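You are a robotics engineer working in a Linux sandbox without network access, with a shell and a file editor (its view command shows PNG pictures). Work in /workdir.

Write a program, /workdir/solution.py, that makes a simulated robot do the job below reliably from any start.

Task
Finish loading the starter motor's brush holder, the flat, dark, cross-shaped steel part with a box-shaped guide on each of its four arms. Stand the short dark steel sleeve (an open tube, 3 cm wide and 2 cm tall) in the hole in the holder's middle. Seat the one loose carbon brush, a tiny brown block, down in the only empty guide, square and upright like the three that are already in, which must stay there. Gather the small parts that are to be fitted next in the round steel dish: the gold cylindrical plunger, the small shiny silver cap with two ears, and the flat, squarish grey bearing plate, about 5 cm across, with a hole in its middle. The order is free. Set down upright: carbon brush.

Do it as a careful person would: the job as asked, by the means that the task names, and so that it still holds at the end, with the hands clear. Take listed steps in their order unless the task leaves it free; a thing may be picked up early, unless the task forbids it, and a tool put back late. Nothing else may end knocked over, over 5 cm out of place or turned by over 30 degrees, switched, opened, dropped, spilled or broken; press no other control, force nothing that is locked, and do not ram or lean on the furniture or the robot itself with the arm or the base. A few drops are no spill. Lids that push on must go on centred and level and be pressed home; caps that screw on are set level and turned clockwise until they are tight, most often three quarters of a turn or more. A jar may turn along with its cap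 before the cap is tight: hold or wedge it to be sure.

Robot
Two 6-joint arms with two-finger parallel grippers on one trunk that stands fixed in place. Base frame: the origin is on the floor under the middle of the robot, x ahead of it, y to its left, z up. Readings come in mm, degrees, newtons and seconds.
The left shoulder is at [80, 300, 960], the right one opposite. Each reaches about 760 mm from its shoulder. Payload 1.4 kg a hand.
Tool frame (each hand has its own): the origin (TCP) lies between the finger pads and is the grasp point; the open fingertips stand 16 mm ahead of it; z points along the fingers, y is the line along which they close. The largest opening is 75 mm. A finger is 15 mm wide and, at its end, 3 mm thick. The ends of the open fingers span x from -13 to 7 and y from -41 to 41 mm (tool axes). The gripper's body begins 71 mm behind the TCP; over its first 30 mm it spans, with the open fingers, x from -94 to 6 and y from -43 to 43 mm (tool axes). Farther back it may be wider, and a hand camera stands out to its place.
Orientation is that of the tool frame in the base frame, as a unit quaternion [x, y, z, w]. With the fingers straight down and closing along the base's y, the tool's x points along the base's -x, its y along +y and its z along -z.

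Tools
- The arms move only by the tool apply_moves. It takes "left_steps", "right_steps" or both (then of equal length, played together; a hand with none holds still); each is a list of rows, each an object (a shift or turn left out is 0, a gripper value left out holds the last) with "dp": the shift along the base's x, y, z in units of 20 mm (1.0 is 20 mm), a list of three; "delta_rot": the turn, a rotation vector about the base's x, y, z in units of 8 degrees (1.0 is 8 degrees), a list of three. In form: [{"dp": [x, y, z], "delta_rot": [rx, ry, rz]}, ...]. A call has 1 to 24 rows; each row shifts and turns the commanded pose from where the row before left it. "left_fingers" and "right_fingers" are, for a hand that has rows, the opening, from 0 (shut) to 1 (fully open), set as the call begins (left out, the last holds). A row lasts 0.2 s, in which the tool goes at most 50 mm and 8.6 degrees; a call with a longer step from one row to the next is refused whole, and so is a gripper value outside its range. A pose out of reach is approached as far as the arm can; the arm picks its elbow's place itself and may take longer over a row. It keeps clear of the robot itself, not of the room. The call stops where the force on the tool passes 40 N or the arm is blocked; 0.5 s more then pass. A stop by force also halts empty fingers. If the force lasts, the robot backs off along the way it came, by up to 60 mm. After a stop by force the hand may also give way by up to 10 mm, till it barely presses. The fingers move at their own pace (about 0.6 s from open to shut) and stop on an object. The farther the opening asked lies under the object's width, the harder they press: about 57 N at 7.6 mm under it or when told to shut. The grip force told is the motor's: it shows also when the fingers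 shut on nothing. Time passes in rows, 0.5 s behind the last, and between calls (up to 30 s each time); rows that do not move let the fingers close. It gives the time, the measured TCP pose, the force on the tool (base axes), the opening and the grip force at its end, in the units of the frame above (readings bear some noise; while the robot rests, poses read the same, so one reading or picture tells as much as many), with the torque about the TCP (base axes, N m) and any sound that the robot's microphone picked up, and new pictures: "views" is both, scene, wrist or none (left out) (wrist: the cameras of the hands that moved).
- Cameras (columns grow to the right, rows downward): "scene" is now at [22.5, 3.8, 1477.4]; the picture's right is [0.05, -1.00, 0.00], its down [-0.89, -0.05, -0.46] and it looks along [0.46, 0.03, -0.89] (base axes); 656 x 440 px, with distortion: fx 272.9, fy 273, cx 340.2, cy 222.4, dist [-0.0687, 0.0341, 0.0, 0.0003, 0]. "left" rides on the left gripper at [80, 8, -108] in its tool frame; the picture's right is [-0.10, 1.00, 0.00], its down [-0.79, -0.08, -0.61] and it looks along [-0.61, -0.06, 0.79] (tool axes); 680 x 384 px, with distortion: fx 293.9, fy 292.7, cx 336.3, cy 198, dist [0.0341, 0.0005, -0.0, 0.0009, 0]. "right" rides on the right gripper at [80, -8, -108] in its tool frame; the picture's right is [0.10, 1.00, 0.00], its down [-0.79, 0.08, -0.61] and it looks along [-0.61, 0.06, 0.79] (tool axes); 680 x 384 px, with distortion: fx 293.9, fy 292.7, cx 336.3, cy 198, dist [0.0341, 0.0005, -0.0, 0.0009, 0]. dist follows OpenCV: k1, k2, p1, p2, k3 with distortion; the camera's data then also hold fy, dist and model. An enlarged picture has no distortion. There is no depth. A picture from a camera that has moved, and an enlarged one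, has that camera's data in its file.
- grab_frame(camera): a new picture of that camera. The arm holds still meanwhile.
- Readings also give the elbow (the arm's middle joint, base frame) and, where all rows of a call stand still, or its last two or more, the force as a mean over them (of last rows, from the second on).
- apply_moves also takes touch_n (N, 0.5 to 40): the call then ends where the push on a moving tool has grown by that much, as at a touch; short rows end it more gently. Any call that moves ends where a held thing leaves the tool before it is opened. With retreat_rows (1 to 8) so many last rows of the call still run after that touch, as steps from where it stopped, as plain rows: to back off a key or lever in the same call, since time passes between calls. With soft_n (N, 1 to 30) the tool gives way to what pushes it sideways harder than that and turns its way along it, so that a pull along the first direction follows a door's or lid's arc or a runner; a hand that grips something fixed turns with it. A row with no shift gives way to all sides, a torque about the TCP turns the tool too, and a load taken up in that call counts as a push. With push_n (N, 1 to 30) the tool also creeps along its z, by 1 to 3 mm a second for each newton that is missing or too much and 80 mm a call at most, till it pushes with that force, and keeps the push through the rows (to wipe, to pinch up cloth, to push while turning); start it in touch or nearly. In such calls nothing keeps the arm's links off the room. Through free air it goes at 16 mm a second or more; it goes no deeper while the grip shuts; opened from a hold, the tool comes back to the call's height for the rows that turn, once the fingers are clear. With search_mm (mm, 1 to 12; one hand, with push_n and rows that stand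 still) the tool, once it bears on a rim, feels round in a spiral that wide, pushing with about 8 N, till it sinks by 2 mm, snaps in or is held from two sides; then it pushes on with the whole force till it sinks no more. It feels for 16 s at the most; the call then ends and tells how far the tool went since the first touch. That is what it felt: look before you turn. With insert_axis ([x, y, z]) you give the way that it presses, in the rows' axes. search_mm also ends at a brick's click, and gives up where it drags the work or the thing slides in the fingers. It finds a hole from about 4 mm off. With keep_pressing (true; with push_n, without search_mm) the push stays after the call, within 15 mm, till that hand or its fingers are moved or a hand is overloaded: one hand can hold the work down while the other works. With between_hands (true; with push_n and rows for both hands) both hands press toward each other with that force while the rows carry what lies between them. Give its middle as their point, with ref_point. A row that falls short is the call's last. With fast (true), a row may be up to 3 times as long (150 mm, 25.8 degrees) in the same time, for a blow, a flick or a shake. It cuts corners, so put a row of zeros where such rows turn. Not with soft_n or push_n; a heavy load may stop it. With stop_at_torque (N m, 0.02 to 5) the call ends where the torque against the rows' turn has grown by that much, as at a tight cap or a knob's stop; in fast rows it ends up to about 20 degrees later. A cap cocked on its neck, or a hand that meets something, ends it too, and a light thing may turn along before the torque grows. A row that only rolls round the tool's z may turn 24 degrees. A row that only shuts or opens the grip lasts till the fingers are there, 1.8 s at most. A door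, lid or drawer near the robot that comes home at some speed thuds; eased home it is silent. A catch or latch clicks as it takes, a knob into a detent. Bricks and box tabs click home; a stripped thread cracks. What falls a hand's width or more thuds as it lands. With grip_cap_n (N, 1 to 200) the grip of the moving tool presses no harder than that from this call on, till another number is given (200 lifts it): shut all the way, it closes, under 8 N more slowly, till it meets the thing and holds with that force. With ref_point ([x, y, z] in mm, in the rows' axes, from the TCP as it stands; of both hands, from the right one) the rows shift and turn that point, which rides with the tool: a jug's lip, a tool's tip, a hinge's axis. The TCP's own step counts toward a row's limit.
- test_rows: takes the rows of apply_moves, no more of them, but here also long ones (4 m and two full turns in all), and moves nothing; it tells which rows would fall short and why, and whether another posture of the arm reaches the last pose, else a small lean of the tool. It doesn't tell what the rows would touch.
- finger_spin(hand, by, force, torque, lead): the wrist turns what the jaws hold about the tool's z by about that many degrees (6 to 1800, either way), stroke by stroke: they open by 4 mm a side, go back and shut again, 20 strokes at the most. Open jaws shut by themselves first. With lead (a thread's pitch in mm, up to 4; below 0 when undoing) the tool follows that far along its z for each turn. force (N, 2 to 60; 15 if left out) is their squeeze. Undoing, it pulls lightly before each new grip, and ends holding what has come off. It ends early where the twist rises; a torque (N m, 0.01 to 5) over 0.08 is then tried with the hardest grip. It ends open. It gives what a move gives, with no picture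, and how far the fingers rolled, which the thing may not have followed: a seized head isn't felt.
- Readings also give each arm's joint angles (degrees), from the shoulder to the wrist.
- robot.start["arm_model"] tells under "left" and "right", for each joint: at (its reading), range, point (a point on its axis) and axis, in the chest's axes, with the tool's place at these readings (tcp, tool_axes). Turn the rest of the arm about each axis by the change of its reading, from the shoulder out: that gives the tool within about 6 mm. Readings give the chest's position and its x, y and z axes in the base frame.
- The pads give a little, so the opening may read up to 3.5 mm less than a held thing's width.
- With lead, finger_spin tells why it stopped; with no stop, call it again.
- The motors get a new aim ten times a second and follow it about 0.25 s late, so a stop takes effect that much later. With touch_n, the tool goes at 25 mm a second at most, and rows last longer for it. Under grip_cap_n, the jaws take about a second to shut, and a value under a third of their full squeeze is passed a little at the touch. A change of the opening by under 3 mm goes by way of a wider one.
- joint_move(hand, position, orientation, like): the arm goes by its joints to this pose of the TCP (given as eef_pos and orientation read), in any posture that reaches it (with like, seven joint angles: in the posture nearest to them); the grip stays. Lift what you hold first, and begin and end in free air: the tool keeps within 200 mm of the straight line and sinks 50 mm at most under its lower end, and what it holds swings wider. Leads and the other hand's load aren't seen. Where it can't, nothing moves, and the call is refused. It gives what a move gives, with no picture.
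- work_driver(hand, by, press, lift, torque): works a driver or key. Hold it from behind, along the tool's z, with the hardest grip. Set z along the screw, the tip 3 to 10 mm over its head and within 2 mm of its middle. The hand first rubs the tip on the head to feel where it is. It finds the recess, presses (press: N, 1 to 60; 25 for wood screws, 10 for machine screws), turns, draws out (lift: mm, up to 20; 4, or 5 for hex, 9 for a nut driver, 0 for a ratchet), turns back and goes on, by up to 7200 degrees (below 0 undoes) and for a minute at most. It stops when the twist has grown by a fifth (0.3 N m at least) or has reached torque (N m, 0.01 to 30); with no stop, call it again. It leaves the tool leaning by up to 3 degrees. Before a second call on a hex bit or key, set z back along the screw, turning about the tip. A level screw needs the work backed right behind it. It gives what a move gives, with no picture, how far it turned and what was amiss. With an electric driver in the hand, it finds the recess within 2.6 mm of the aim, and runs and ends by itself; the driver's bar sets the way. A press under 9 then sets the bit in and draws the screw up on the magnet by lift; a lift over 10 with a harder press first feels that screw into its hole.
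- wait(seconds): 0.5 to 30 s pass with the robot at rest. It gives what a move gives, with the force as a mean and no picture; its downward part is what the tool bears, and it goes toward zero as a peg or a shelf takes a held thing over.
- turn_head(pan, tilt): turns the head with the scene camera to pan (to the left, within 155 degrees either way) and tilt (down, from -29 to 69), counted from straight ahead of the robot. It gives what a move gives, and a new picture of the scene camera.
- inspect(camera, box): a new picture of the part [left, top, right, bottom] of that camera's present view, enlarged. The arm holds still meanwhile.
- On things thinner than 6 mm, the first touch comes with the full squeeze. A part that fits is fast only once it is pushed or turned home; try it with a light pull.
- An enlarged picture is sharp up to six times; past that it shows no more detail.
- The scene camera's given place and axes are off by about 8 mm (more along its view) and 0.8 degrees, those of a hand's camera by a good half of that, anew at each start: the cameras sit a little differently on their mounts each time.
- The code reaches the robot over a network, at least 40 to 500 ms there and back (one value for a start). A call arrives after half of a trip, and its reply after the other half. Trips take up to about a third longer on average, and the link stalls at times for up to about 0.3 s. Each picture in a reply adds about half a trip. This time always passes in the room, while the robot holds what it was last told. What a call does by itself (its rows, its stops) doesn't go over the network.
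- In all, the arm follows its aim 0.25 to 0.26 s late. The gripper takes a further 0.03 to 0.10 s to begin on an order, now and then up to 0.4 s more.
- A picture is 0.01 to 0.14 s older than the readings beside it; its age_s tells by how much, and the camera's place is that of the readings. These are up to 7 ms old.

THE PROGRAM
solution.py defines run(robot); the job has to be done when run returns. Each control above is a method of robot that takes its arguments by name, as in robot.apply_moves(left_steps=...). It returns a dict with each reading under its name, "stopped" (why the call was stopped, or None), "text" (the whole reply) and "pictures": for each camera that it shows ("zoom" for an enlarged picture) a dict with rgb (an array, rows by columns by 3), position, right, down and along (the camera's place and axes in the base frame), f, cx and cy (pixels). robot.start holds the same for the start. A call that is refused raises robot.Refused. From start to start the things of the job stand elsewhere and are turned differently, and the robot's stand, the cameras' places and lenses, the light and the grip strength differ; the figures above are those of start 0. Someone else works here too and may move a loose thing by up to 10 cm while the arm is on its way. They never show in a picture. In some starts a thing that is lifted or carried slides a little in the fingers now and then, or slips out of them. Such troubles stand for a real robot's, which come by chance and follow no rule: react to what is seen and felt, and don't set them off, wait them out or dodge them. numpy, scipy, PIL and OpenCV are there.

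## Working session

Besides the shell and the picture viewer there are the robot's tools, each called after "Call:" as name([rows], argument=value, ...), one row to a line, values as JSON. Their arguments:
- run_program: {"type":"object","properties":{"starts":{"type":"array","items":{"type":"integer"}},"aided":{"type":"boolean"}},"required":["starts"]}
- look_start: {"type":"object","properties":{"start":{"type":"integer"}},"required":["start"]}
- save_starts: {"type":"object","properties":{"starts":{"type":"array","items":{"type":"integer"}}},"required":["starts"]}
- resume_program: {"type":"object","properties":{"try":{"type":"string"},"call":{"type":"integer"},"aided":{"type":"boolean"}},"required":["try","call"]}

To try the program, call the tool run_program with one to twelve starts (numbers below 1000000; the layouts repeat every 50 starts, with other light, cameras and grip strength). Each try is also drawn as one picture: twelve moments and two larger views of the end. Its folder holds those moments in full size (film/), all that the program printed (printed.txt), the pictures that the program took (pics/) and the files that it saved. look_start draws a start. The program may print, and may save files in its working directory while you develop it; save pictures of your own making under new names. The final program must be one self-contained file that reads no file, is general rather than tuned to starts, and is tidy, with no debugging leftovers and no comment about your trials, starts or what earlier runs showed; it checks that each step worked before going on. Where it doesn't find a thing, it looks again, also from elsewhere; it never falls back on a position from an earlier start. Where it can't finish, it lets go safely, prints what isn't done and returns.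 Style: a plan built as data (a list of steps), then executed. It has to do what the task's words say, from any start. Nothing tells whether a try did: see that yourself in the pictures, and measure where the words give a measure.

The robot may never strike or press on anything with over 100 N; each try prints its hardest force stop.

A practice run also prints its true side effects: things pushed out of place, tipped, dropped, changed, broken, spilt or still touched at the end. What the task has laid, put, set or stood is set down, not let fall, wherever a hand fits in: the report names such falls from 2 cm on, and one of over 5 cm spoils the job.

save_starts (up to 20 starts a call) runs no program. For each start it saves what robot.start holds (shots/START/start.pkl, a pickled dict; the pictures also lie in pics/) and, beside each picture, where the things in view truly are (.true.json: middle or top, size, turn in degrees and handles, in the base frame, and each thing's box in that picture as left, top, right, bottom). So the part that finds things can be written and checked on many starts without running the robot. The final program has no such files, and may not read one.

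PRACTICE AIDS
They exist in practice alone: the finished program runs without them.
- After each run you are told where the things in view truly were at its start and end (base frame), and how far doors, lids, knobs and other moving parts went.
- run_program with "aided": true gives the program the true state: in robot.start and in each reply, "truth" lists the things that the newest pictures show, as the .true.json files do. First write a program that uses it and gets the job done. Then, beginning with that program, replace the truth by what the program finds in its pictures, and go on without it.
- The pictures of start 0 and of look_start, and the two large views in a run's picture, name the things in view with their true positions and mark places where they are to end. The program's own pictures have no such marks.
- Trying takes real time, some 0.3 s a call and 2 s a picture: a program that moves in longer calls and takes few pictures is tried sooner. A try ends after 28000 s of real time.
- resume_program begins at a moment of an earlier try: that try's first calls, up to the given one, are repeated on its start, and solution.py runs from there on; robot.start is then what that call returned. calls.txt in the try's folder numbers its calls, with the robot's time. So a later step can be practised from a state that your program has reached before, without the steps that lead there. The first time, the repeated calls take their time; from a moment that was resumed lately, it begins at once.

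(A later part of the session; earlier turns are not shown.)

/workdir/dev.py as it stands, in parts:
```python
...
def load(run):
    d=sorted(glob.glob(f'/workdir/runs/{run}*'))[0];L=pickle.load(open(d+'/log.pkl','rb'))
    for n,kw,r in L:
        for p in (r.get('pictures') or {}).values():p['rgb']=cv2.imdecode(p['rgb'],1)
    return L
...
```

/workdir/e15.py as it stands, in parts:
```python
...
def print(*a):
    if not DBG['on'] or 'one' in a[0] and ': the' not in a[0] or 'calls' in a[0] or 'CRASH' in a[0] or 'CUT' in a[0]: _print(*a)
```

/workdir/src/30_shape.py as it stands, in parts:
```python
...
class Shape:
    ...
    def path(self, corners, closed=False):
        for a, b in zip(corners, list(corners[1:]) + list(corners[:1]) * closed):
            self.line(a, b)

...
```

Call:
run_program(starts=[43,44,45,46,47,48,49,140,241,192])

```text
start 43: the program ran to its end; ended at 411 s after 202 calls; force stops 0; side effects: none; picture: runs/037_start43/film.png
truly, at the start (base frame, mm): keeper sleeve middle [408.0, 10.0, 809.0], turned 12.0 degrees; bore of the brush holder top [520.0, -50.0, 800.0], turned -90.0 degrees; worn carbon brush middle [395.0, -282.0, 807.0], turned -52.0 degrees; right brush guide top [520.0, -76.0, 803.0], turned -90.0 degrees; solenoid plunger middle [420.0, 90.0, 809.0], turned 95.0 degrees; dish top [558.0, 98.0, 814.0], turned 83.0 degrees; shaft cap middle [601.0, -84.0, 807.0], turned -155.0 degrees; bearing plate middle [447.0, 325.0, 804.0], turned -1.0 degrees; steel parts dish middle [558.0, 98.0, 821.0], turned 83.0 degrees; carbon brush middle [495.0, -50.0, 810.0], turned -90.0 degrees; brush holder middle [520.0, -50.0, 806.0], turned -90.0 degrees; carbon brush middle [520.0, -25.0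, 810.0], turned -90.0 degrees; carbon brush middle [546.0, -50.0, 810.0], turned -90.0 degrees
truly, at the end (base frame, mm): keeper sleeve middle [520.0, -50.0, 809.0], turned -1.0 degrees; bore of the brush holder top [519.0, -50.0, 800.0], turned -91.0 degrees; worn carbon brush middle [520.0, -73.0, 810.0], turned -90.0 degrees; right brush guide top [519.0, -76.0, 803.0], turned -91.0 degrees; solenoid plunger middle [569.0, 129.0, 823.0], turned 158.0 degrees; dish top [558.0, 98.0, 814.0], turned 83.0 degrees; shaft cap middle [579.0, 72.0, 821.0], turned -111.0 degrees; bearing plate middle [531.0, 92.0, 818.0], turned -2.0 degrees; steel parts dish middle [558.0, 98.0, 821.0], turned 83.0 degrees
truly, parts that move: tester switch turns from -18 (shut) to 18 (open) degrees: -17.9 at the start, -17.9 to -17.9 on the way, -17.9 at the end; spring coil slides from 0 (shut) to 5 (open) mm: 0 at the start, 0 to 0 on the way, 0 at the end; centre plate turns from 0 (shut) to 360 (open) degrees: 0 at the start, 0 to 0 on the way, 0 at the end
lay the bearing plate in the dish: the bearing plate is not where it should be
All steps are done.

start 44: the program ran to its end; ended at 389 s after 177 calls; force stops 0; side effects: none; picture: runs/037_start44/film.png
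truly, at the start (base frame, mm): keeper sleeve middle [424.0, -5.0, 809.0], turned 164.0 degrees; bore of the brush holder top [520.0, -50.0, 800.0], turned -90.0 degrees; worn carbon brush middle [459.0, -50.0, 807.0], turned -51.0 degrees; right brush guide top [520.0, -76.0, 803.0], turned -90.0 degrees; solenoid plunger middle [446.0, 237.0, 809.0], turned 166.0 degrees; dish top [570.0, 150.0, 814.0], turned -90.0 degrees; shaft cap middle [629.0, -10.0, 807.0], turned -82.0 degrees; bearing plate middle [465.0, 342.0, 804.0], turned -63.0 degrees; steel parts dish middle [570.0, 150.0, 821.0], turned -90.0 degrees; carbon brush middle [495.0, -50.0, 810.0], turned -90.0 degrees; brush holder middle [520.0, -50.0, 806.0], turned -90.0 degrees; carbon brush middle [546.0, -50.0, 810.0], turned -90.0 degrees; carbon brush middle [520.0, -24.0, 810.0], turned -90.0 degrees; scrap of emery cloth middle [712.0, -115.0, 806.0], its own corners [[696.0, -72.0, 805.0], [692.0, -157.0, 807.0], [729.0, -158.0, 806.0], [732.0, -74.0, 807.0]], 94% lying open
truly, at the end (base frame, mm): keeper sleeve middle [520.0, -50.0, 809.0], turned 151.0 degrees; bore of the brush holder top [519.0, -50.0, 800.0], turned -90.0 degrees; worn carbon brush middle [520.0, -74.0, 810.0], turned 90.0 degrees; right brush guide top [519.0, -76.0, 803.0], turned -90.0 degrees; solenoid plunger middle [586.0, 175.0, 823.0], turned 163.0 degrees; dish top [570.0, 150.0, 814.0], turned -90.0 degrees; shaft cap middle [591.0, 130.0, 821.0], turned -85.0 degrees; bearing plate middle [544.0, 141.0, 818.0], turned -76.0 degrees; steel parts dish middle [570.0, 150.0, 821.0], turned -90.0 degrees
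truly, parts that move: tester switch turns from -18 (shut) to 18 (open) degrees: -17.9 at the start, -17.9 to -17.9 on the way, -17.9 at the end; centre plate turns from 0 (shut) to 360 (open) degrees: 0 at the start, 0 to 0 on the way, 0 at the end; spring coil slides from 0 (shut) to 5 (open) mm: 0 at the start, 0 to 0 on the way, 0 at the end
All steps are done.

start 45: the program ran to its end; ended at 396 s after 189 calls; force stops 0; side effects: none; picture: runs/037_start45/film.png
truly, at the start (base frame, mm): keeper sleeve middle [383.0, 23.0, 809.0], turned 37.0 degrees; bore of the brush holder top [470.0, -100.0, 800.0], turned -90.0 degrees; worn carbon brush middle [382.0, -243.0, 807.0], turned -57.0 degrees; right brush guide top [470.0, -126.0, 803.0], turned -90.0 degrees; solenoid plunger middle [313.0, 78.0, 809.0], turned 44.0 degrees; dish top [480.0, 192.0, 814.0], turned 102.0 degrees; shaft cap middle [537.0, -93.0, 807.0], turned 77.0 degrees; bearing plate middle [334.0, 172.0, 804.0], turned 39.0 degrees; steel parts dish middle [480.0, 192.0, 821.0], turned 102.0 degrees; carbon brush middle [445.0, -100.0, 810.0], turned -90.0 degrees; brush holder middle [470.0, -100.0, 806.0], turned -90.0 degrees; carbon brush middle [496.0, -100.0, 810.0], turned -90.0 degrees; carbon brush middle [470.0, -74.0, 810.0], turned -90.0 degrees; scrap of emery cloth middle [662.0, -165.0, 806.0], its own corners [[646.0, -122.0, 805.0], [642.0, -207.0, 807.0], [679.0, -208.0, 806.0], [682.0, -124.0, 807.0]], 94% lying open; brush spring middle [695.0, -190.0, 809.0], turned 20.0 degrees; starter armature middle [741.0, -60.0, 834.0], turned -131.0 degrees
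truly, at the end (base frame, mm): keeper sleeve middle [470.0, -101.0, 809.0], turned 21.0 degrees; bore of the brush holder top [470.0, -100.0, 800.0], turned -91.0 degrees; worn carbon brush middle [469.0, -125.0, 810.0], turned -91.0 degrees; right brush guide top [469.0, -126.0, 803.0], turned -91.0 degrees; solenoid plunger middle [488.0, 225.0, 823.0], turned -13.0 degrees; dish top [480.0, 192.0, 814.0], turned 102.0 degrees; shaft cap middle [507.0, 170.0, 821.0], turned 77.0 degrees; bearing plate middle [455.0, 181.0, 818.0], turned 46.0 degrees; steel parts dish middle [480.0, 192.0, 821.0], turned 102.0 degrees
truly, parts that move: tester switch turns from -18 (shut) to 18 (open) degrees: -17.9 at the start, -17.9 to -17.9 on the way, -17.9 at the end; centre plate turns from 0 (shut) to 360 (open) degrees: 0 at the start, 0 to 0 on the way, 0 at the end; spring coil slides from 0 (shut) to 5 (open) mm: 0 at the start, 0 to 0 on the way, 0 at the end
All steps are done.

start 46: the program ran to its end; ended at 452 s after 202 calls; force stops 0; side effects: none; picture: runs/037_start46/film.png
truly, at the start (base frame, mm): keeper sleeve middle [370.0, -1.0, 809.0], turned 154.0 degrees; bore of the brush holder top [470.0, -50.0, 800.0], turned -90.0 degrees; worn carbon brush middle [452.0, -279.0, 807.0], turned -33.0 degrees; right brush guide top [470.0, -76.0, 803.0], turned -90.0 degrees; solenoid plunger middle [368.0, 131.0, 809.0], turned 26.0 degrees; dish top [498.0, 121.0, 814.0], turned -94.0 degrees; shaft cap middle [590.0, -47.0, 807.0], turned -79.0 degrees; bearing plate middle [406.0, 372.0, 804.0], turned 164.0 degrees; steel parts dish middle [498.0, 121.0, 821.0], turned -94.0 degrees; carbon brush middle [445.0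, -50.0, 810.0], turned -90.0 degrees; brush holder middle [470.0, -50.0, 806.0], turned -90.0 degrees; carbon brush middle [470.0, -24.0, 810.0], turned -90.0 degrees; carbon brush middle [496.0, -50.0, 810.0], turned -90.0 degrees
truly, at the end (base frame, mm): keeper sleeve middle [470.0, -50.0, 809.0], turned 138.0 degrees; bore of the brush holder top [470.0, -50.0, 800.0], turned -90.0 degrees; worn carbon brush middle [470.0, -77.0, 810.0], turned 90.0 degrees; right brush guide top [470.0, -76.0, 803.0], turned -90.0 degrees; solenoid plunger middle [511.0, 152.0, 823.0], turned -22.0 degrees; dish top [498.0, 121.0, 814.0], turned -94.0 degrees; shaft cap middle [519.0, 99.0, 821.0], turned -51.0 degrees; bearing plate middle [469.0, 116.0, 818.0], turned 157.0 degrees; steel parts dish middle [498.0, 121.0, 821.0], turned -94.0 degrees
truly, parts that move: tester switch turns from -18 (shut) to 18 (open) degrees: -17.9 at the start, -17.9 to -17.9 on the way, -17.9 at the end; centre plate turns from 0 (shut) to 360 (open) degrees: 0 at the start, 0 to 0 on the way, 0 at the end; spring coil slides from 0 (shut) to 5 (open) mm: 0 at the start, 0 to 0 on the way, 0 at the end
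seat the carbon brush in the empty guide: the carbon brush is not where it should be
All steps are done.

start 47: the program ran to its end; ended at 403 s after 206 calls; force stops 0; side effects: none; picture: runs/037_start47/film.png
truly, at the start (base frame, mm): keeper sleeve middle [322.0, -21.0, 809.0], turned 8.0 degrees; bore of the brush holder top [470.0, -100.0, 800.0], turned -90.0 degrees; worn carbon brush middle [547.0, -183.0, 807.0], turned 22.0 degrees; right brush guide top [470.0, -126.0, 803.0], turned -90.0 degrees; solenoid plunger middle [380.0, 67.0, 809.0], turned 27.0 degrees; dish top [520.0, 100.0, 814.0], turned -90.0 degrees; shaft cap middle [568.0, -66.0, 807.0], turned 48.0 degrees; bearing plate middle [423.0, 309.0, 804.0], turned -55.0 degrees; steel parts dish middle [520.0, 100.0, 821.0], turned -90.0 degrees; carbon brush middle [445.0, -100.0, 810.0], turned -90.0 degrees; brush holder middle [470.0, -100.0, 806.0], turned -90.0 degrees; carbon brush middle [496.0, -100.0, 810.0], turned -90.0 degrees; carbon brush middle [470.0, -74.0, 810.0], turned -90.0 degrees; scrap of emery cloth middle [662.0, -165.0, 806.0], its own corners [[646.0, -122.0, 805.0], [642.0, -207.0, 807.0], [679.0, -208.0, 806.0], [682.0, -124.0, 807.0]], 94% lying open; tester switch middle [668.0, 532.0, 824.0], turned to -17.9 degrees (shut -18.0, open 18.0); spotted rag middle [754.0, 190.0, 807.0], its own corners [[652.0, 300.0, 801.0], [653.0, 93.0, 801.0], [852.0, 102.0, 801.0], [861.0, 278.0, 801.0]], 74% lying open
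truly, at the end (base frame, mm): keeper sleeve middle [469.0, -100.0, 809.0], turned 1.0 degrees; bore of the brush holder top [470.0, -100.0, 800.0], turned -90.0 degrees; worn carbon brush middle [470.0, -125.0, 810.0], turned 90.0 degrees; right brush guide top [470.0, -126.0, 803.0], turned -90.0 degrees; solenoid plunger middle [533.0, 131.0, 823.0], turned -23.0 degrees; dish top [520.0, 100.0, 814.0], turned -90.0 degrees; shaft cap middle [537.0, 74.0, 821.0], turned 68.0 degrees; bearing plate middle [491.0, 95.0, 818.0], turned -83.0 degrees; steel parts dish middle [520.0, 100.0, 821.0], turned -90.0 degrees
truly, parts that move: tester switch turns from -18 (shut) to 18 (open) degrees: -17.9 at the start, -17.9 to -17.9 on the way, -17.9 at the end; spring coil slides from 0 (shut) to 5 (open) mm: 0 at the start, 0 to 0 on the way, 0 at the end; centre plate turns from 0 (shut) to 360 (open) degrees: 0 at the start, 0 to 0 on the way, 0 at the end
seat the carbon brush in the empty guide: the carbon brush is not where it should be
All steps are done.

start 48: the program ran to its end; ended at 508 s after 229 calls; force stops 0; side effects: none; picture: runs/037_start48/film.png
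truly, at the start (base frame, mm): keeper sleeve middle [467.0, -80.0, 809.0], turned -46.0 degrees; bore of the brush holder top [570.0, -100.0, 800.0], turned -90.0 degrees; worn carbon brush middle [424.0, -160.0, 807.0], turned -115.0 degrees; right brush guide top [570.0, -126.0, 803.0], turned -90.0 degrees; solenoid plunger middle [450.0, 67.0, 809.0], turned -25.0 degrees; dish top [597.0, 75.0, 814.0], turned -88.0 degrees; shaft cap middle [664.0, -180.0, 807.0], turned 3.0 degrees; bearing plate middle [570.0, 247.0, 804.0], turned 38.0 degrees; steel parts dish middle [597.0, 75.0, 821.0], turned -88.0 degrees; carbon brush middle [545.0, -100.0, 810.0], turned -90.0 degrees; brush holder middle [570.0, -100.0, 806.0], turned -90.0 degrees; carbon brush middle [570.0, -75.0, 810.0], turned -90.0 degrees; carbon brush middle [596.0, -100.0, 810.0], turned -90.0 degrees
truly, at the end (base frame, mm): keeper sleeve middle [571.0, -101.0, 809.0], turned -45.0 degrees; bore of the brush holder top [570.0, -101.0, 800.0], turned -90.0 degrees; worn carbon brush middle [569.0, -126.0, 810.0], turned -90.0 degrees; right brush guide top [570.0, -126.0, 803.0], turned -90.0 degrees; solenoid plunger middle [611.0, 106.0, 823.0], turned -23.0 degrees; dish top [597.0, 75.0, 814.0], turned -88.0 degrees; shaft cap middle [619.0, 52.0, 821.0], turned -11.0 degrees; bearing plate middle [568.0, 67.0, 818.0], turned 16.0 degrees; steel parts dish middle [597.0, 75.0, 821.0], turned -88.0 degrees
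truly, parts that move: tester switch turns from -18 (shut) to 18 (open) degrees: -17.9 at the start, -17.9 to -17.9 on the way, -17.9 at the end; spring coil slides from 0 (shut) to 5 (open) mm: 0 at the start, 0 to 0 on the way, 0 at the end; centre plate turns from 0 (shut) to 360 (open) degrees: 0 at the start, 0 to 0 on the way, 0 at the end; shift fork turns from 0 (shut) to 22 (open) degrees: -0 at the start, -0 to -0 on the way, -0 at the end
All steps are done.

start 49: the program ran to its end; ended at 807 s after 350 calls; force stops 0; side effects: none; picture: runs/037_start49/film.png
truly, at the start (base frame, mm): keeper sleeve middle [386.0, 36.0, 809.0], turned 61.0 degrees; bore of the brush holder top [520.0, -50.0, 800.0], turned -90.0 degrees; worn carbon brush middle [536.0, -162.0, 807.0], turned -102.0 degrees; right brush guide top [520.0, -76.0, 803.0], turned -90.0 degrees; solenoid plunger middle [447.0, 229.0, 809.0], turned 37.0 degrees; dish top [574.0, 234.0, 814.0], turned 178.0 degrees; shaft cap middle [613.0, -106.0, 807.0], turned -179.0 degrees; bearing plate middle [410.0, 309.0, 804.0], turned 156.0 degrees; steel parts dish middle [574.0, 234.0, 821.0], turned 178.0 degrees; carbon brush middle [495.0, -50.0, 810.0], turned -90.0 degrees; brush holder middle [520.0, -50.0, 806.0], turned -90.0 degrees; carbon brush middle [546.0, -50.0, 810.0], turned -90.0 degrees; carbon brush middle [520.0, -24.0, 810.0], turned -90.0 degrees; scrap of emery cloth middle [712.0, -115.0, 806.0], its own corners [[696.0, -72.0, 805.0], [692.0, -157.0, 807.0], [729.0, -158.0, 806.0], [732.0, -74.0, 807.0]], 94% lying open
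truly, at the end (base frame, mm): keeper sleeve middle [521.0, -51.0, 809.0], turned 46.0 degrees; bore of the brush holder top [520.0, -50.0, 800.0], turned -90.0 degrees; worn carbon brush middle [519.0, -76.0, 810.0], turned 90.0 degrees; right brush guide top [520.0, -76.0, 803.0], turned -90.0 degrees; solenoid plunger middle [579.0, 267.0, 823.0], turned -7.0 degrees; dish top [574.0, 234.0, 814.0], turned 178.0 degrees; shaft cap middle [597.0, 216.0, 821.0], turned -173.0 degrees; bearing plate middle [547.0, 221.0, 818.0], turned -167.0 degrees; steel parts dish middle [574.0, 234.0, 821.0], turned 178.0 degrees
truly, parts that move: tester switch turns from -18 (shut) to 18 (open) degrees: -17.9 at the start, -17.9 to -17.9 on the way, -17.9 at the end; centre plate turns from 0 (shut) to 360 (open) degrees: 0 at the start, 0 to 0 on the way, 0 at the end; drive pinion slides from 0 (shut) to 15 (open) mm: -0 at the start, -0 to -0 on the way, -0 at the end; spring coil slides from 0 (shut) to 5 (open) mm: 0 at the start, 0 to 0 on the way, 0 at the end
seat the carbon brush in the empty guide: stopped in row 14 (right hand): the held thing left the tool; the commanded pose is now the measured one
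seat the carbon brush in the empty guide: stopped in row 11 (right hand): the held thing left the tool; the commanded pose is now the measured one
All steps are done.

start 140: the program ran to its end; ended at 522 s after 232 calls; force stops 0; side effects: none; picture: runs/037_start140/film.png
truly, at the start (base frame, mm): keeper sleeve middle [514.0, 32.0, 809.0], turned -112.0 degrees; bore of the brush holder top [520.0, -50.0, 800.0], turned -90.0 degrees; worn carbon brush middle [522.0, -185.0, 807.0], turned -50.0 degrees; right brush guide top [520.0, -76.0, 803.0], turned -90.0 degrees; solenoid plunger middle [443.0, 42.0, 809.0], turned -105.0 degrees; dish top [524.0, 180.0, 814.0], turned -82.0 degrees; shaft cap middle [596.0, -130.0, 807.0], turned -29.0 degrees; bearing plate middle [599.0, 315.0, 804.0], turned 37.0 degrees; steel parts dish middle [524.0, 180.0, 821.0], turned -82.0 degrees; carbon brush middle [495.0, -50.0, 810.0], turned -90.0 degrees; brush holder middle [520.0, -50.0, 806.0], turned -90.0 degrees; carbon brush middle [546.0, -50.0, 810.0], turned -90.0 degrees; carbon brush middle [520.0, -24.0, 810.0], turned -90.0 degrees; scrap of emery cloth middle [712.0, -115.0, 806.0], its own corners [[696.0, -72.0, 805.0], [692.0, -157.0, 807.0], [729.0, -158.0, 806.0], [732.0, -74.0, 807.0]], 94% lying open
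truly, at the end (base frame, mm): keeper sleeve middle [521.0, -51.0, 809.0], turned -128.0 degrees; bore of the brush holder top [521.0, -51.0, 800.0], turned -90.0 degrees; worn carbon brush middle [521.0, -76.0, 810.0], turned 90.0 degrees; right brush guide top [521.0, -77.0, 803.0], turned -90.0 degrees; solenoid plunger middle [533.0, 213.0, 823.0], turned -34.0 degrees; dish top [524.0, 180.0, 814.0], turned -82.0 degrees; shaft cap middle [548.0, 158.0, 821.0], turned -22.0 degrees; bearing plate middle [500.0, 168.0, 818.0], turned -34.0 degrees; steel parts dish middle [524.0, 180.0, 821.0], turned -82.0 degrees
truly, parts that move: tester switch turns from -18 (shut) to 18 (open) degrees: -17.9 at the start, -17.9 to -17.9 on the way, -17.9 at the end; drive pinion slides from 0 (shut) to 15 (open) mm: -0 at the start, -0 to -0 on the way, -0 at the end; centre plate turns from 0 (shut) to 360 (open) degrees: 0 at the start, 0 to 0 on the way, 0 at the end; spring coil slides from 0 (shut) to 5 (open) mm: 0 at the start, 0 to 0 on the way, 0 at the end
All steps are done.

start 241: the program ran to its end; ended at 594 s after 213 calls; force stops 0; side effects: none; picture: runs/037_start241/film.png
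truly, at the start (base frame, mm): keeper sleeve middle [422.0, 83.0, 809.0], turned -41.0 degrees; bore of the brush holder top [570.0, -100.0, 800.0], turned -90.0 degrees; worn carbon brush middle [586.0, -237.0, 807.0], turned 21.0 degrees; right brush guide top [570.0, -126.0, 803.0], turned -90.0 degrees; solenoid plunger middle [438.0, 11.0, 809.0], turned -179.0 degrees; dish top [604.0, 42.0, 814.0], turned -7.0 degrees; shaft cap middle [654.0, -88.0, 807.0], turned 20.0 degrees; bearing plate middle [518.0, 366.0, 804.0], turned -3.0 degrees; steel parts dish middle [604.0, 42.0, 821.0], turned -7.0 degrees; carbon brush middle [545.0, -100.0, 810.0], turned -90.0 degrees; carbon brush middle [570.0, -75.0, 810.0], turned -90.0 degrees; brush holder middle [570.0, -100.0, 806.0], turned -90.0 degrees; carbon brush middle [596.0, -100.0, 810.0], turned -90.0 degrees
truly, at the end (base frame, mm): keeper sleeve middle [570.0, -99.0, 809.0], turned -43.0 degrees; bore of the brush holder top [569.0, -100.0, 800.0], turned -91.0 degrees; worn carbon brush middle [569.0, -126.0, 810.0], turned 89.0 degrees; right brush guide top [569.0, -126.0, 803.0], turned -91.0 degrees; solenoid plunger middle [620.0, 67.0, 823.0], turned 155.0 degrees; dish top [604.0, 42.0, 814.0], turned -7.0 degrees; shaft cap middle [622.0, 14.0, 821.0], turned 45.0 degrees; bearing plate middle [576.0, 38.0, 818.0], turned 15.0 degrees; steel parts dish middle [604.0, 42.0, 821.0], turned -7.0 degrees
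truly, parts that move: tester switch turns from -18 (shut) to 18 (open) degrees: -17.9 at the start, -17.9 to -17.9 on the way, -17.9 at the end; spring coil slides from 0 (shut) to 5 (open) mm: 0 at the start, 0 to 0 on the way, 0 at the end; centre plate turns from 0 (shut) to 360 (open) degrees: 0 at the start, 0 to 0 on the way, 0 at the end
All steps are done.

start 192: the program ran to its end; ended at 493 s after 219 calls; force stops 0; side effects: none; picture: runs/037_start192/film.png
truly, at the start (base frame, mm): keeper sleeve middle [425.0, -15.0, 809.0], turned 127.0 degrees; bore of the brush holder top [570.0, -150.0, 800.0], turned -90.0 degrees; worn carbon brush middle [433.0, -192.0, 807.0], turned 91.0 degrees; right brush guide top [570.0, -176.0, 803.0], turned -90.0 degrees; solenoid plunger middle [451.0, 95.0, 809.0], turned -57.0 degrees; dish top [620.0, 50.0, 814.0], turned -90.0 degrees; shaft cap middle [653.0, -111.0, 807.0], turned -31.0 degrees; bearing plate middle [540.0, 263.0, 804.0], turned -163.0 degrees; steel parts dish middle [620.0, 50.0, 821.0], turned -90.0 degrees; carbon brush middle [545.0, -150.0, 810.0], turned -90.0 degrees; carbon brush middle [570.0, -125.0, 810.0], turned -90.0 degrees; brush holder middle [570.0, -150.0, 806.0], turned -90.0 degrees; carbon brush middle [596.0, -150.0, 810.0], turned -90.0 degrees
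truly, at the end (base frame, mm): keeper sleeve middle [571.0, -150.0, 809.0], turned 112.0 degrees; bore of the brush holder top [570.0, -150.0, 800.0], turned -90.0 degrees; worn carbon brush middle [570.0, -174.0, 810.0], turned 89.0 degrees; right brush guide top [570.0, -175.0, 803.0], turned -90.0 degrees; solenoid plunger middle [640.0, 77.0, 823.0], turned -24.0 degrees; dish top [620.0, 50.0, 814.0], turned -90.0 degrees; shaft cap middle [642.0, 31.0, 821.0], turned -31.0 degrees; bearing plate middle [598.0, 41.0, 818.0], turned 176.0 degrees; steel parts dish middle [620.0, 50.0, 821.0], turned -90.0 degrees
truly, parts that move: tester switch turns from -18 (shut) to 18 (open) degrees: -17.9 at the start, -17.9 to -17.9 on the way, -17.9 at the end; spring coil slides from 0 (shut) to 5 (open) mm: 0 at the start, 0 to 0 on the way, 0 at the end; centre plate turns from 0 (shut) to 360 (open) degrees: 0 at the start, 0 to 0 on the way, 0 at the end; shift fork turns from 0 (shut) to 22 (open) degrees: -0 at the start, -0 to -0 on the way, -0 at the end; drive pinion slides from 0 (shut) to 15 (open) mm: -0 at the start, -0 to -0 on the way, -0 at the end
lay the cap in the dish: the cap is not where it should be
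All steps are done.
```

```bash
cd /workdir; cat lastholder.py | head -30; python lastholder.py 037; ls runs/037_start49 runs/037_start49/film | head -40
```

```text
import sys,glob,cv2,numpy as np
ims=[]
for d in sorted(glob.glob(f'runs/{sys.argv[1]}_start*')):
    fs=sorted(f for f in glob.glob(d+'/pics/*') if f.endswith(('.png','.jpg')))
    z=[f for f in fs if cv2.imread(f).shape[0]!=0 and 'zoom' in f][-10] if len(sys.argv)<3 else fs[int(sys.argv[2])]
    im=cv2.imread(z);h,w=im.shape[:2];im=cv2.resize(cv2.convertScaleAbs(im[:,(w-h)//2:(w+h)//2],alpha=1.5),(300,300),interpolation=cv2.INTER_AREA)
    cv2.putText(im,d.split('start')[1],(5,22),0,.8,(0,255,255),2);ims.append(im)
while len(ims)%5:ims.append(0*ims[0])
cv2.imwrite('v/holders.png',np.vstack([np.hstack(ims[i:i+5]) for i in range(0,len(ims),5)]))
runs/037_start49:
calls.txt
film
film.png
pics
printed.txt
solution.py

runs/037_start49/film:
00_0s.png
01_19s.png
02_62s.png
03_92s.png
04_148s.png
05_186s.png
06_264s.png
07_332s.png
08_469s.png
09_580s.png
10_761s.png
11_807s.png
```

View /workdir/v/holders.png

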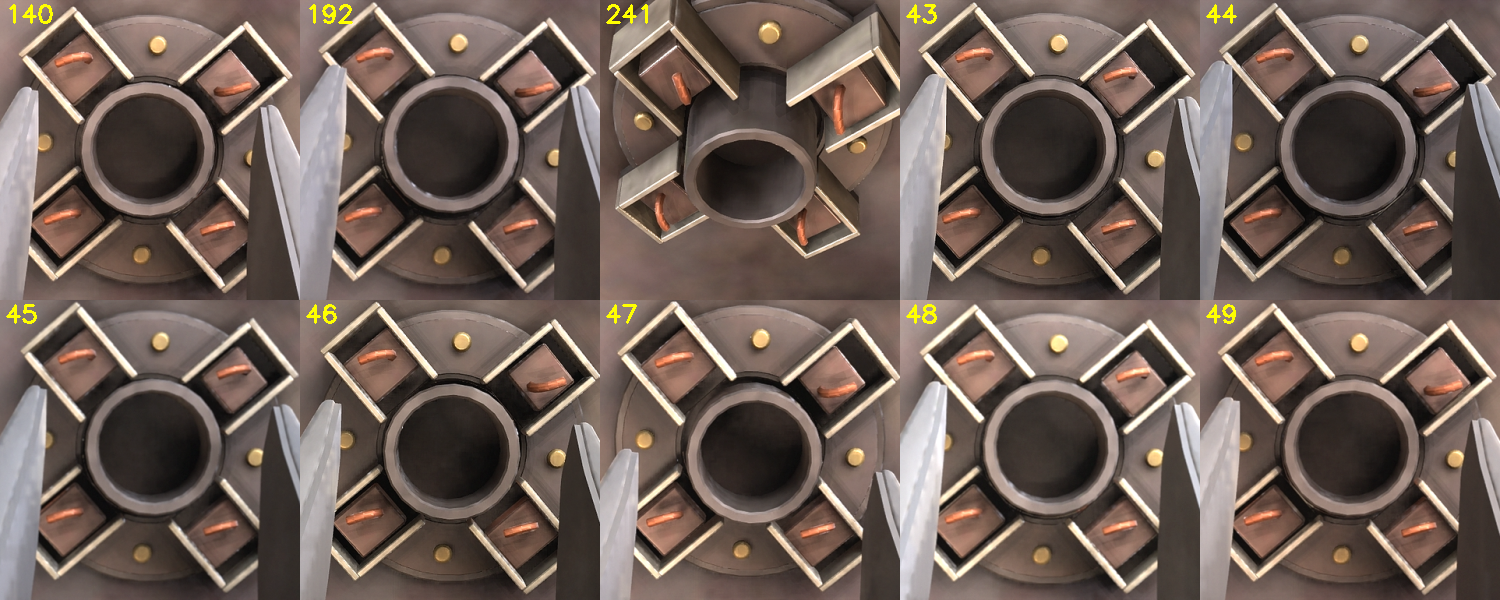

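```bash
cd /workdir && python - <<'E'
import glob,cv2,numpy as np,os
d='runs/037_start49'
calls=[l.split() for l in open(d+'/calls.txt') if l[:1].isdigit() or l.strip()[:1].isdigit()]
fs=sorted(f for f in glob.glob(d+'/pics/*zoom*') if f.endswith(('.png','.jpg')))
import json
ims=[]
for f in fs:
    j=json.load(open(os.path.splitext(f)[0]+'.json'))
    if j['position'][2]>1300: continue
    ims.append(f)
print(len(ims),os.path.basename(ims[0]))
sel=ims[22:58];T=[]
for f in sel:
    im=cv2.imread(f);h,w=im.shape[:2];im=cv2.resize(cv2.convertScaleAbs(im[:,(w-h)//2:(w+h)//2],alpha=1.5),(165,165),interpolation=cv2.INTER_AREA)
    cv2.putText(im,os.path.basename(f)[:3],(3,15),0,.5,(0,255,255),1);T.append(im)
while len(T)%9:T.append(0*T[0])
cv2.imwrite('v/m.png',np.vstack([np.hstack(T[i:i+9]) for i in range(0,len(T),9)]))
E
```

```text
72 020_zoom.png
```

View /workdir/v/m.png

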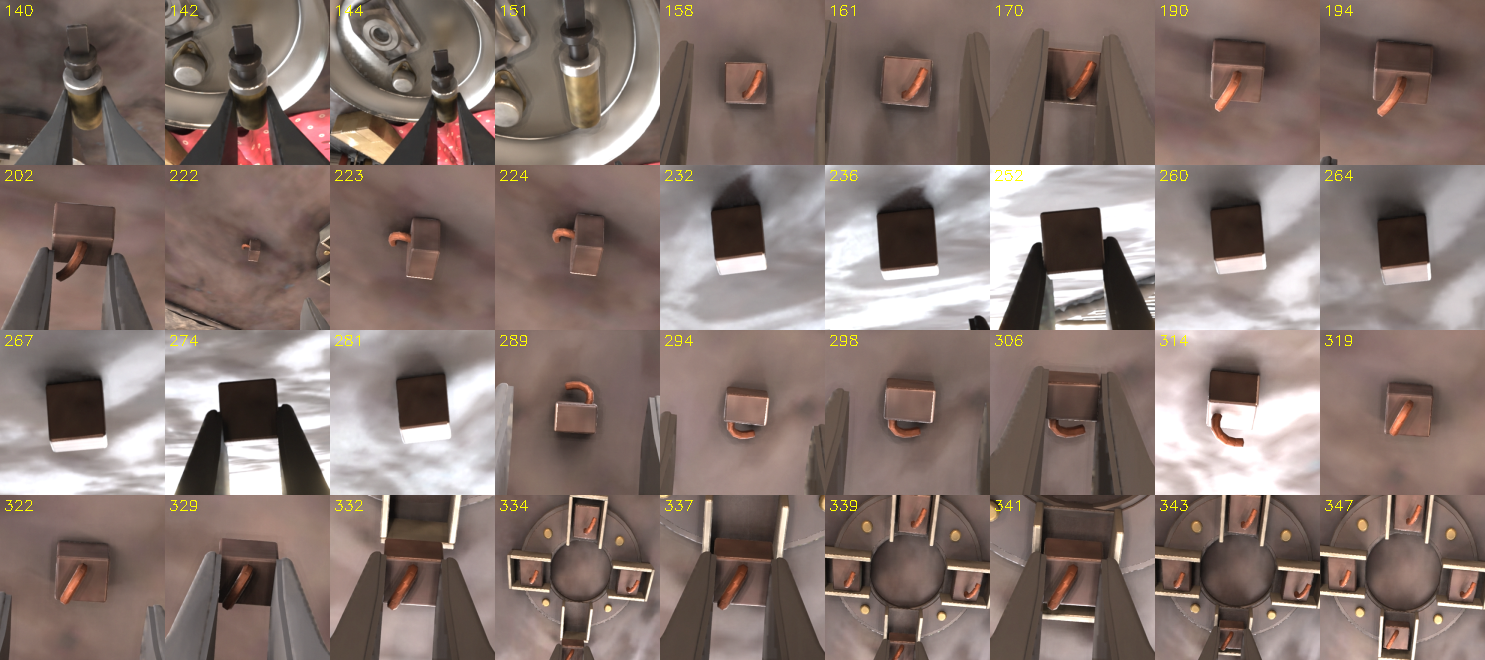

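```bash
cd /workdir && cmp solution.py keep/solution_v2.py && echo same && wc -l solution.py && python3 -m py_compile solution.py && echo compiles && grep -nE "open\(|pickle|truth|imwrite|\.save\(|np\.load|os\.|environ|DEBUG|TODO|start [0-9]" solution.py | head -20; ls; ls -t tries 2>/dev/null | head
```

```text
same
2036 solution.py
compiles
__pycache__
base.py
build.py
cal.py
calf.py
dev.py
e1.py
e10.py
e11.py
e12.py
e13.py
e14.py
e15.py
e16.py
e2.py
e3.py
e4.py
e5.py
e6.py
e7.py
e8.py
e9.py
ed.py
fake.py
fing.pkl
fingT.pkl
keep
kin.py
lastholder.py
mkds.py
mkfing.py
mont.py
nts.py
obs.pkl
p1.py
p10.py
p11.py
p12.py
p13.py
p14.py
p15.py
p16.py
p17.py
p18.py
p19.py
p2.py
p20.py
p3.py
p4.py
p5.py
p6.py
p7.py
p8.py
p9.py
pics
plot.py
runs
shots
shp.py
solution.py
src
src_ctx10
src_ctx4
src_ctx5
src_ctx7
src_ctx8
src_ctx9
start0
t1.py
t10.py
t11.py
t12.py
t13.py
t14.py
t15.py
t16.py
t17.py
t18.py
t19.py
t2.py
t20.py
t21.py
t22.py
t23.py
t24.py
t25.py
t26.py
t27.py
t28.py
t29.py
t3.py
t30.py
t31.py
t32.py
t33.py
t34.py
t35.py
t36.py
t37.py
t38.py
t39.py
t4.py
t40.py
t41.py
t42.py
t43.py
t44.py
t45.py
t46.py
t47.py
t48.py
t49.py
t5.py
t50.py
t51.py
t52.py
t53.py
t54.py
t55.py
t56.py
t57.py
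t58.py
t59.py
t6.py
t60.py
t61.py
t62.py
t63.py
t64.py
t65.py
t66.py
t67.py
t68.py
t69.py
t7.py
t70.py
t71.py
t72.py
t73.py
t74.py
t75.py
t8.py
t9.py
v
```

```bash
cd /workdir && sed -n 1,60p solution.py && echo ... && tail -120 solution.py
```

```text
"""Finishes loading a starter motor's brush holder, and gathers the parts to be fitted next in the dish.

The job is PLAN, a list of steps near the end of this file, which run() carries out.

Seeing: the head maps the bench and finds the things by fitting models of their edges. The motors' readings are
too rough for the holder, so each hand's camera finds its true pose from the bench's own mottling, and looks at
the thing before it is taken, while it is held, and after it is set down. A step counts as done only when the
thing is seen in its place. After a setback the hand is emptied, the bench is looked over and the step begins anew.

Lengths are in mm and angles in degrees; a pose is a 4 x 4 matrix, in the base frame unless said otherwise.
"""
from contextlib import suppress
from copy import copy
from dataclasses import dataclass, replace
from functools import cache
from itertools import combinations, product

import cv2
import numpy as np
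from scipy.ndimage import binary_fill_holes
from scipy.spatial import ConvexHull
from scipy.spatial.transform import Rotation

BENCH_Z = 800.0
UP = np.array([0.0, 0.0, 1.0])


# ---------------------------------------------------------------- geometry

def unit(v):
    v = np.asarray(v, float)
    return v / (np.linalg.norm(v, axis=-1, keepdims=True) + 1e-12)


def rot(vec_deg):
    return cv2.Rodrigues(np.radians(np.asarray(vec_deg, float)))[0]


def rotvec(R):
    return Rotation.from_matrix(R).as_rotvec(degrees=True)


def pose(p=(0, 0, 0), R=np.eye(3)):
    T = np.eye(4)
    T[:3, :3], T[:3, 3] = R, p
    return T


def inv(T):
    return pose(-T[:3, :3].T @ T[:3, 3], T[:3, :3].T)


def apply(T, points):
    return np.asarray(points, float) @ T[:3, :3].T + T[:3, 3]


def shifted(T, by):
    return pose(T[:3, 3] + by, T[:3, :3])


...
    spots = [shop.places[other][:3, 3] for other in (kind, base) if DISH not in (other, shop.inside[other])]
    for spot in (spot for spot in spots if apart(spot, dish) < DISH.radius + 110):
        for shift in free_shifts(shop, spot):
            arm, start = pusher(shop, shift)
            if arm is not None and has_room(shop, kind, seats, shift):
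                return push_dish(shop, shift, arm, start)
    raise DeadEnd(f"no room can be made for the {kind.name}")


# ---------------------------------------------------------------- the job

def guide_seats(shop, kind):
    return [Seat(HOLDER, GUIDE @ spin(a)) for a in (0, 180)]


def bore_seats(shop, kind):
    return [Seat(HOLDER, spin(a)) for a in ALL_ROUND]


def dish_seats(slot):
    """Free places on the dish's floor or, if need be, just above it; the farther from the slot, the fewer."""
    def seats(shop, kind):
        terrain, rest, found = shop.terrain(3, without=kind), kind.resting(kind.lie(shop.places[kind])), []
        spots = [p for p in product(range(-32, 33, 4), repeat=2) if np.hypot(*p) < 34]
        spots.sort(key=lambda p: apart(p, slot))
        body = np.vstack([apply(rest, kind.bulk * (share, share, 1)) for share in (0.3, 0.6, 1.0)]) * (1, 1, 0)
        for lift, yaw in product((0, 9), range(0, 360, 20)):
            left = spots
            while left:
                spot, *left = left
                footing = pose((*spot, DISH_FLOOR_Z + lift)) @ spin(yaw)
                if terrain.clearance(apply(shop.places[DISH] @ footing, body)) > -3:
                    found.append(Seat(DISH, footing @ rest, apart(spot, slot) / 20 + lift / 3))
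                    left = [p for p in left if apart(p, spot) > 5 + 0.5 * apart(spot, slot)]
        return found
    return seats


def in_dish(T):
    return np.hypot(*T[:2, 3]) < 50


def in_guide(T):
    along, across, rise = np.abs(gap(T, GUIDE)[:3])
    upright, square = angle_between(T[:3, 2], UP) < 8, abs(wrap(heading(T[:3, 0]), 90)) < 12
    return along < 4 and across < 2.5 and rise < 6 and upright and square


def in_bore(T):
    return np.hypot(*T[:2, 3]) < 2.1 and T[2, 3] < 2.2 and angle_between(T[:3, 2], UP) < 3.5


@dataclass(eq=False)
class Step:
    words: str
    kind: Kind
    base: Kind
    seats: callable         # gives the poses in the base that the thing may be set down in
    test: callable          # tells from its pose in the base's frame whether it is in its place

    def done(self, shop):
        if shop.inside.get(self.kind) is not self.base or self.base in shop.missing:
            return False
        return self.test(inv(shop.places[self.base]) @ shop.places[self.kind])


PLAN = [
    Step("lay the bearing plate in the dish", PLATE, DISH, dish_seats((-22, -17)), in_dish),
    Step("lay the cap in the dish", CAP, DISH, dish_seats((30, -14)), in_dish),
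    Step("lay the plunger in the dish", PLUNGER, DISH, dish_seats((0, 31)), in_dish),
    Step("seat the carbon brush in the empty guide", BRUSH, HOLDER, guide_seats, in_guide),
    Step("stand the sleeve in the holder's middle", SLEEVE, HOLDER, bore_seats, in_bore),
]
ROUNDS, ATTEMPTS = 3, 7


def carry_out(shop, step):
    """Works at the step till it is seen to be done, or no way is left."""
    tried, cramped = [], False
    for _ in range(ATTEMPTS):
        carry = Carry(shop, step.kind)
        try:
            shop.make_sure_of(step.base, step.kind)
            if step.done(shop):
                return
            if cramped:
                make_room(shop, step.kind, step.base, step.seats)
                cramped = False
                continue
            carry.reach_for(step.seats, tried)
            carry.take()
            carry.bring()
            carry.set_down()
            carry.let_go()
            carry.look_at_result()
        except Exception as trouble:        # foreseen or not, it must not leave a thing in the hand
            print(f"{step.words}: {trouble}")
            tried += [carry.grasp] if carry.grasp else []
            carry.give_up()
            shop.stale, cramped = True, isinstance(trouble, Cramped)
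            if isinstance(trouble, DeadEnd):
                return


def run(robot):
    shop = Workshop(robot)
    for _ in range(ROUNDS):
        for step in PLAN:
            carry_out(shop, step)
        try:
            shop.survey()
            shop.make_sure_of(*KINDS)
        except Exception as trouble:
            print(f"last look: {trouble}")
        undone = [step.words for step in PLAN if not step.done(shop)]
        if not undone:
            break
    with suppress(Setback):
        shop.park()
    print("Not done: " + "; ".join(undone) if undone else "All steps are done.")
```

```bash
cd /workdir && ls runs | tail -12; for d in $(ls -d runs/037* 2>/dev/null); do echo "== $d"; find $d -name printed.txt | sort | while read f; do echo "-- $f"; cat $f; done; done
```

```text
036_start191
036_start231
037_start140
037_start192
037_start241
037_start43
037_start44
037_start45
037_start46
037_start47
037_start48
037_start49
== runs/037_start140
-- runs/037_start140/printed.txt
All steps are done.
== runs/037_start192
-- runs/037_start192/printed.txt
lay the cap in the dish: the cap is not where it should be
All steps are done.
== runs/037_start241
-- runs/037_start241/printed.txt
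All steps are done.
== runs/037_start43
-- runs/037_start43/printed.txt
lay the bearing plate in the dish: the bearing plate is not where it should be
All steps are done.
== runs/037_start44
-- runs/037_start44/printed.txt
All steps are done.
== runs/037_start45
-- runs/037_start45/printed.txt
All steps are done.
== runs/037_start46
-- runs/037_start46/printed.txt
seat the carbon brush in the empty guide: the carbon brush is not where it should be
All steps are done.
== runs/037_start47
-- runs/037_start47/printed.txt
seat the carbon brush in the empty guide: the carbon brush is not where it should be
All steps are done.
== runs/037_start48
-- runs/037_start48/printed.txt
All steps are done.
== runs/037_start49
-- runs/037_start49/printed.txt
seat the carbon brush in the empty guide: stopped in row 14 (right hand): the held thing left the tool; the commanded pose is now the measured one
seat the carbon brush in the empty guide: stopped in row 11 (right hand): the held thing left the tool; the commanded pose is now the measured one
All steps are done.
```

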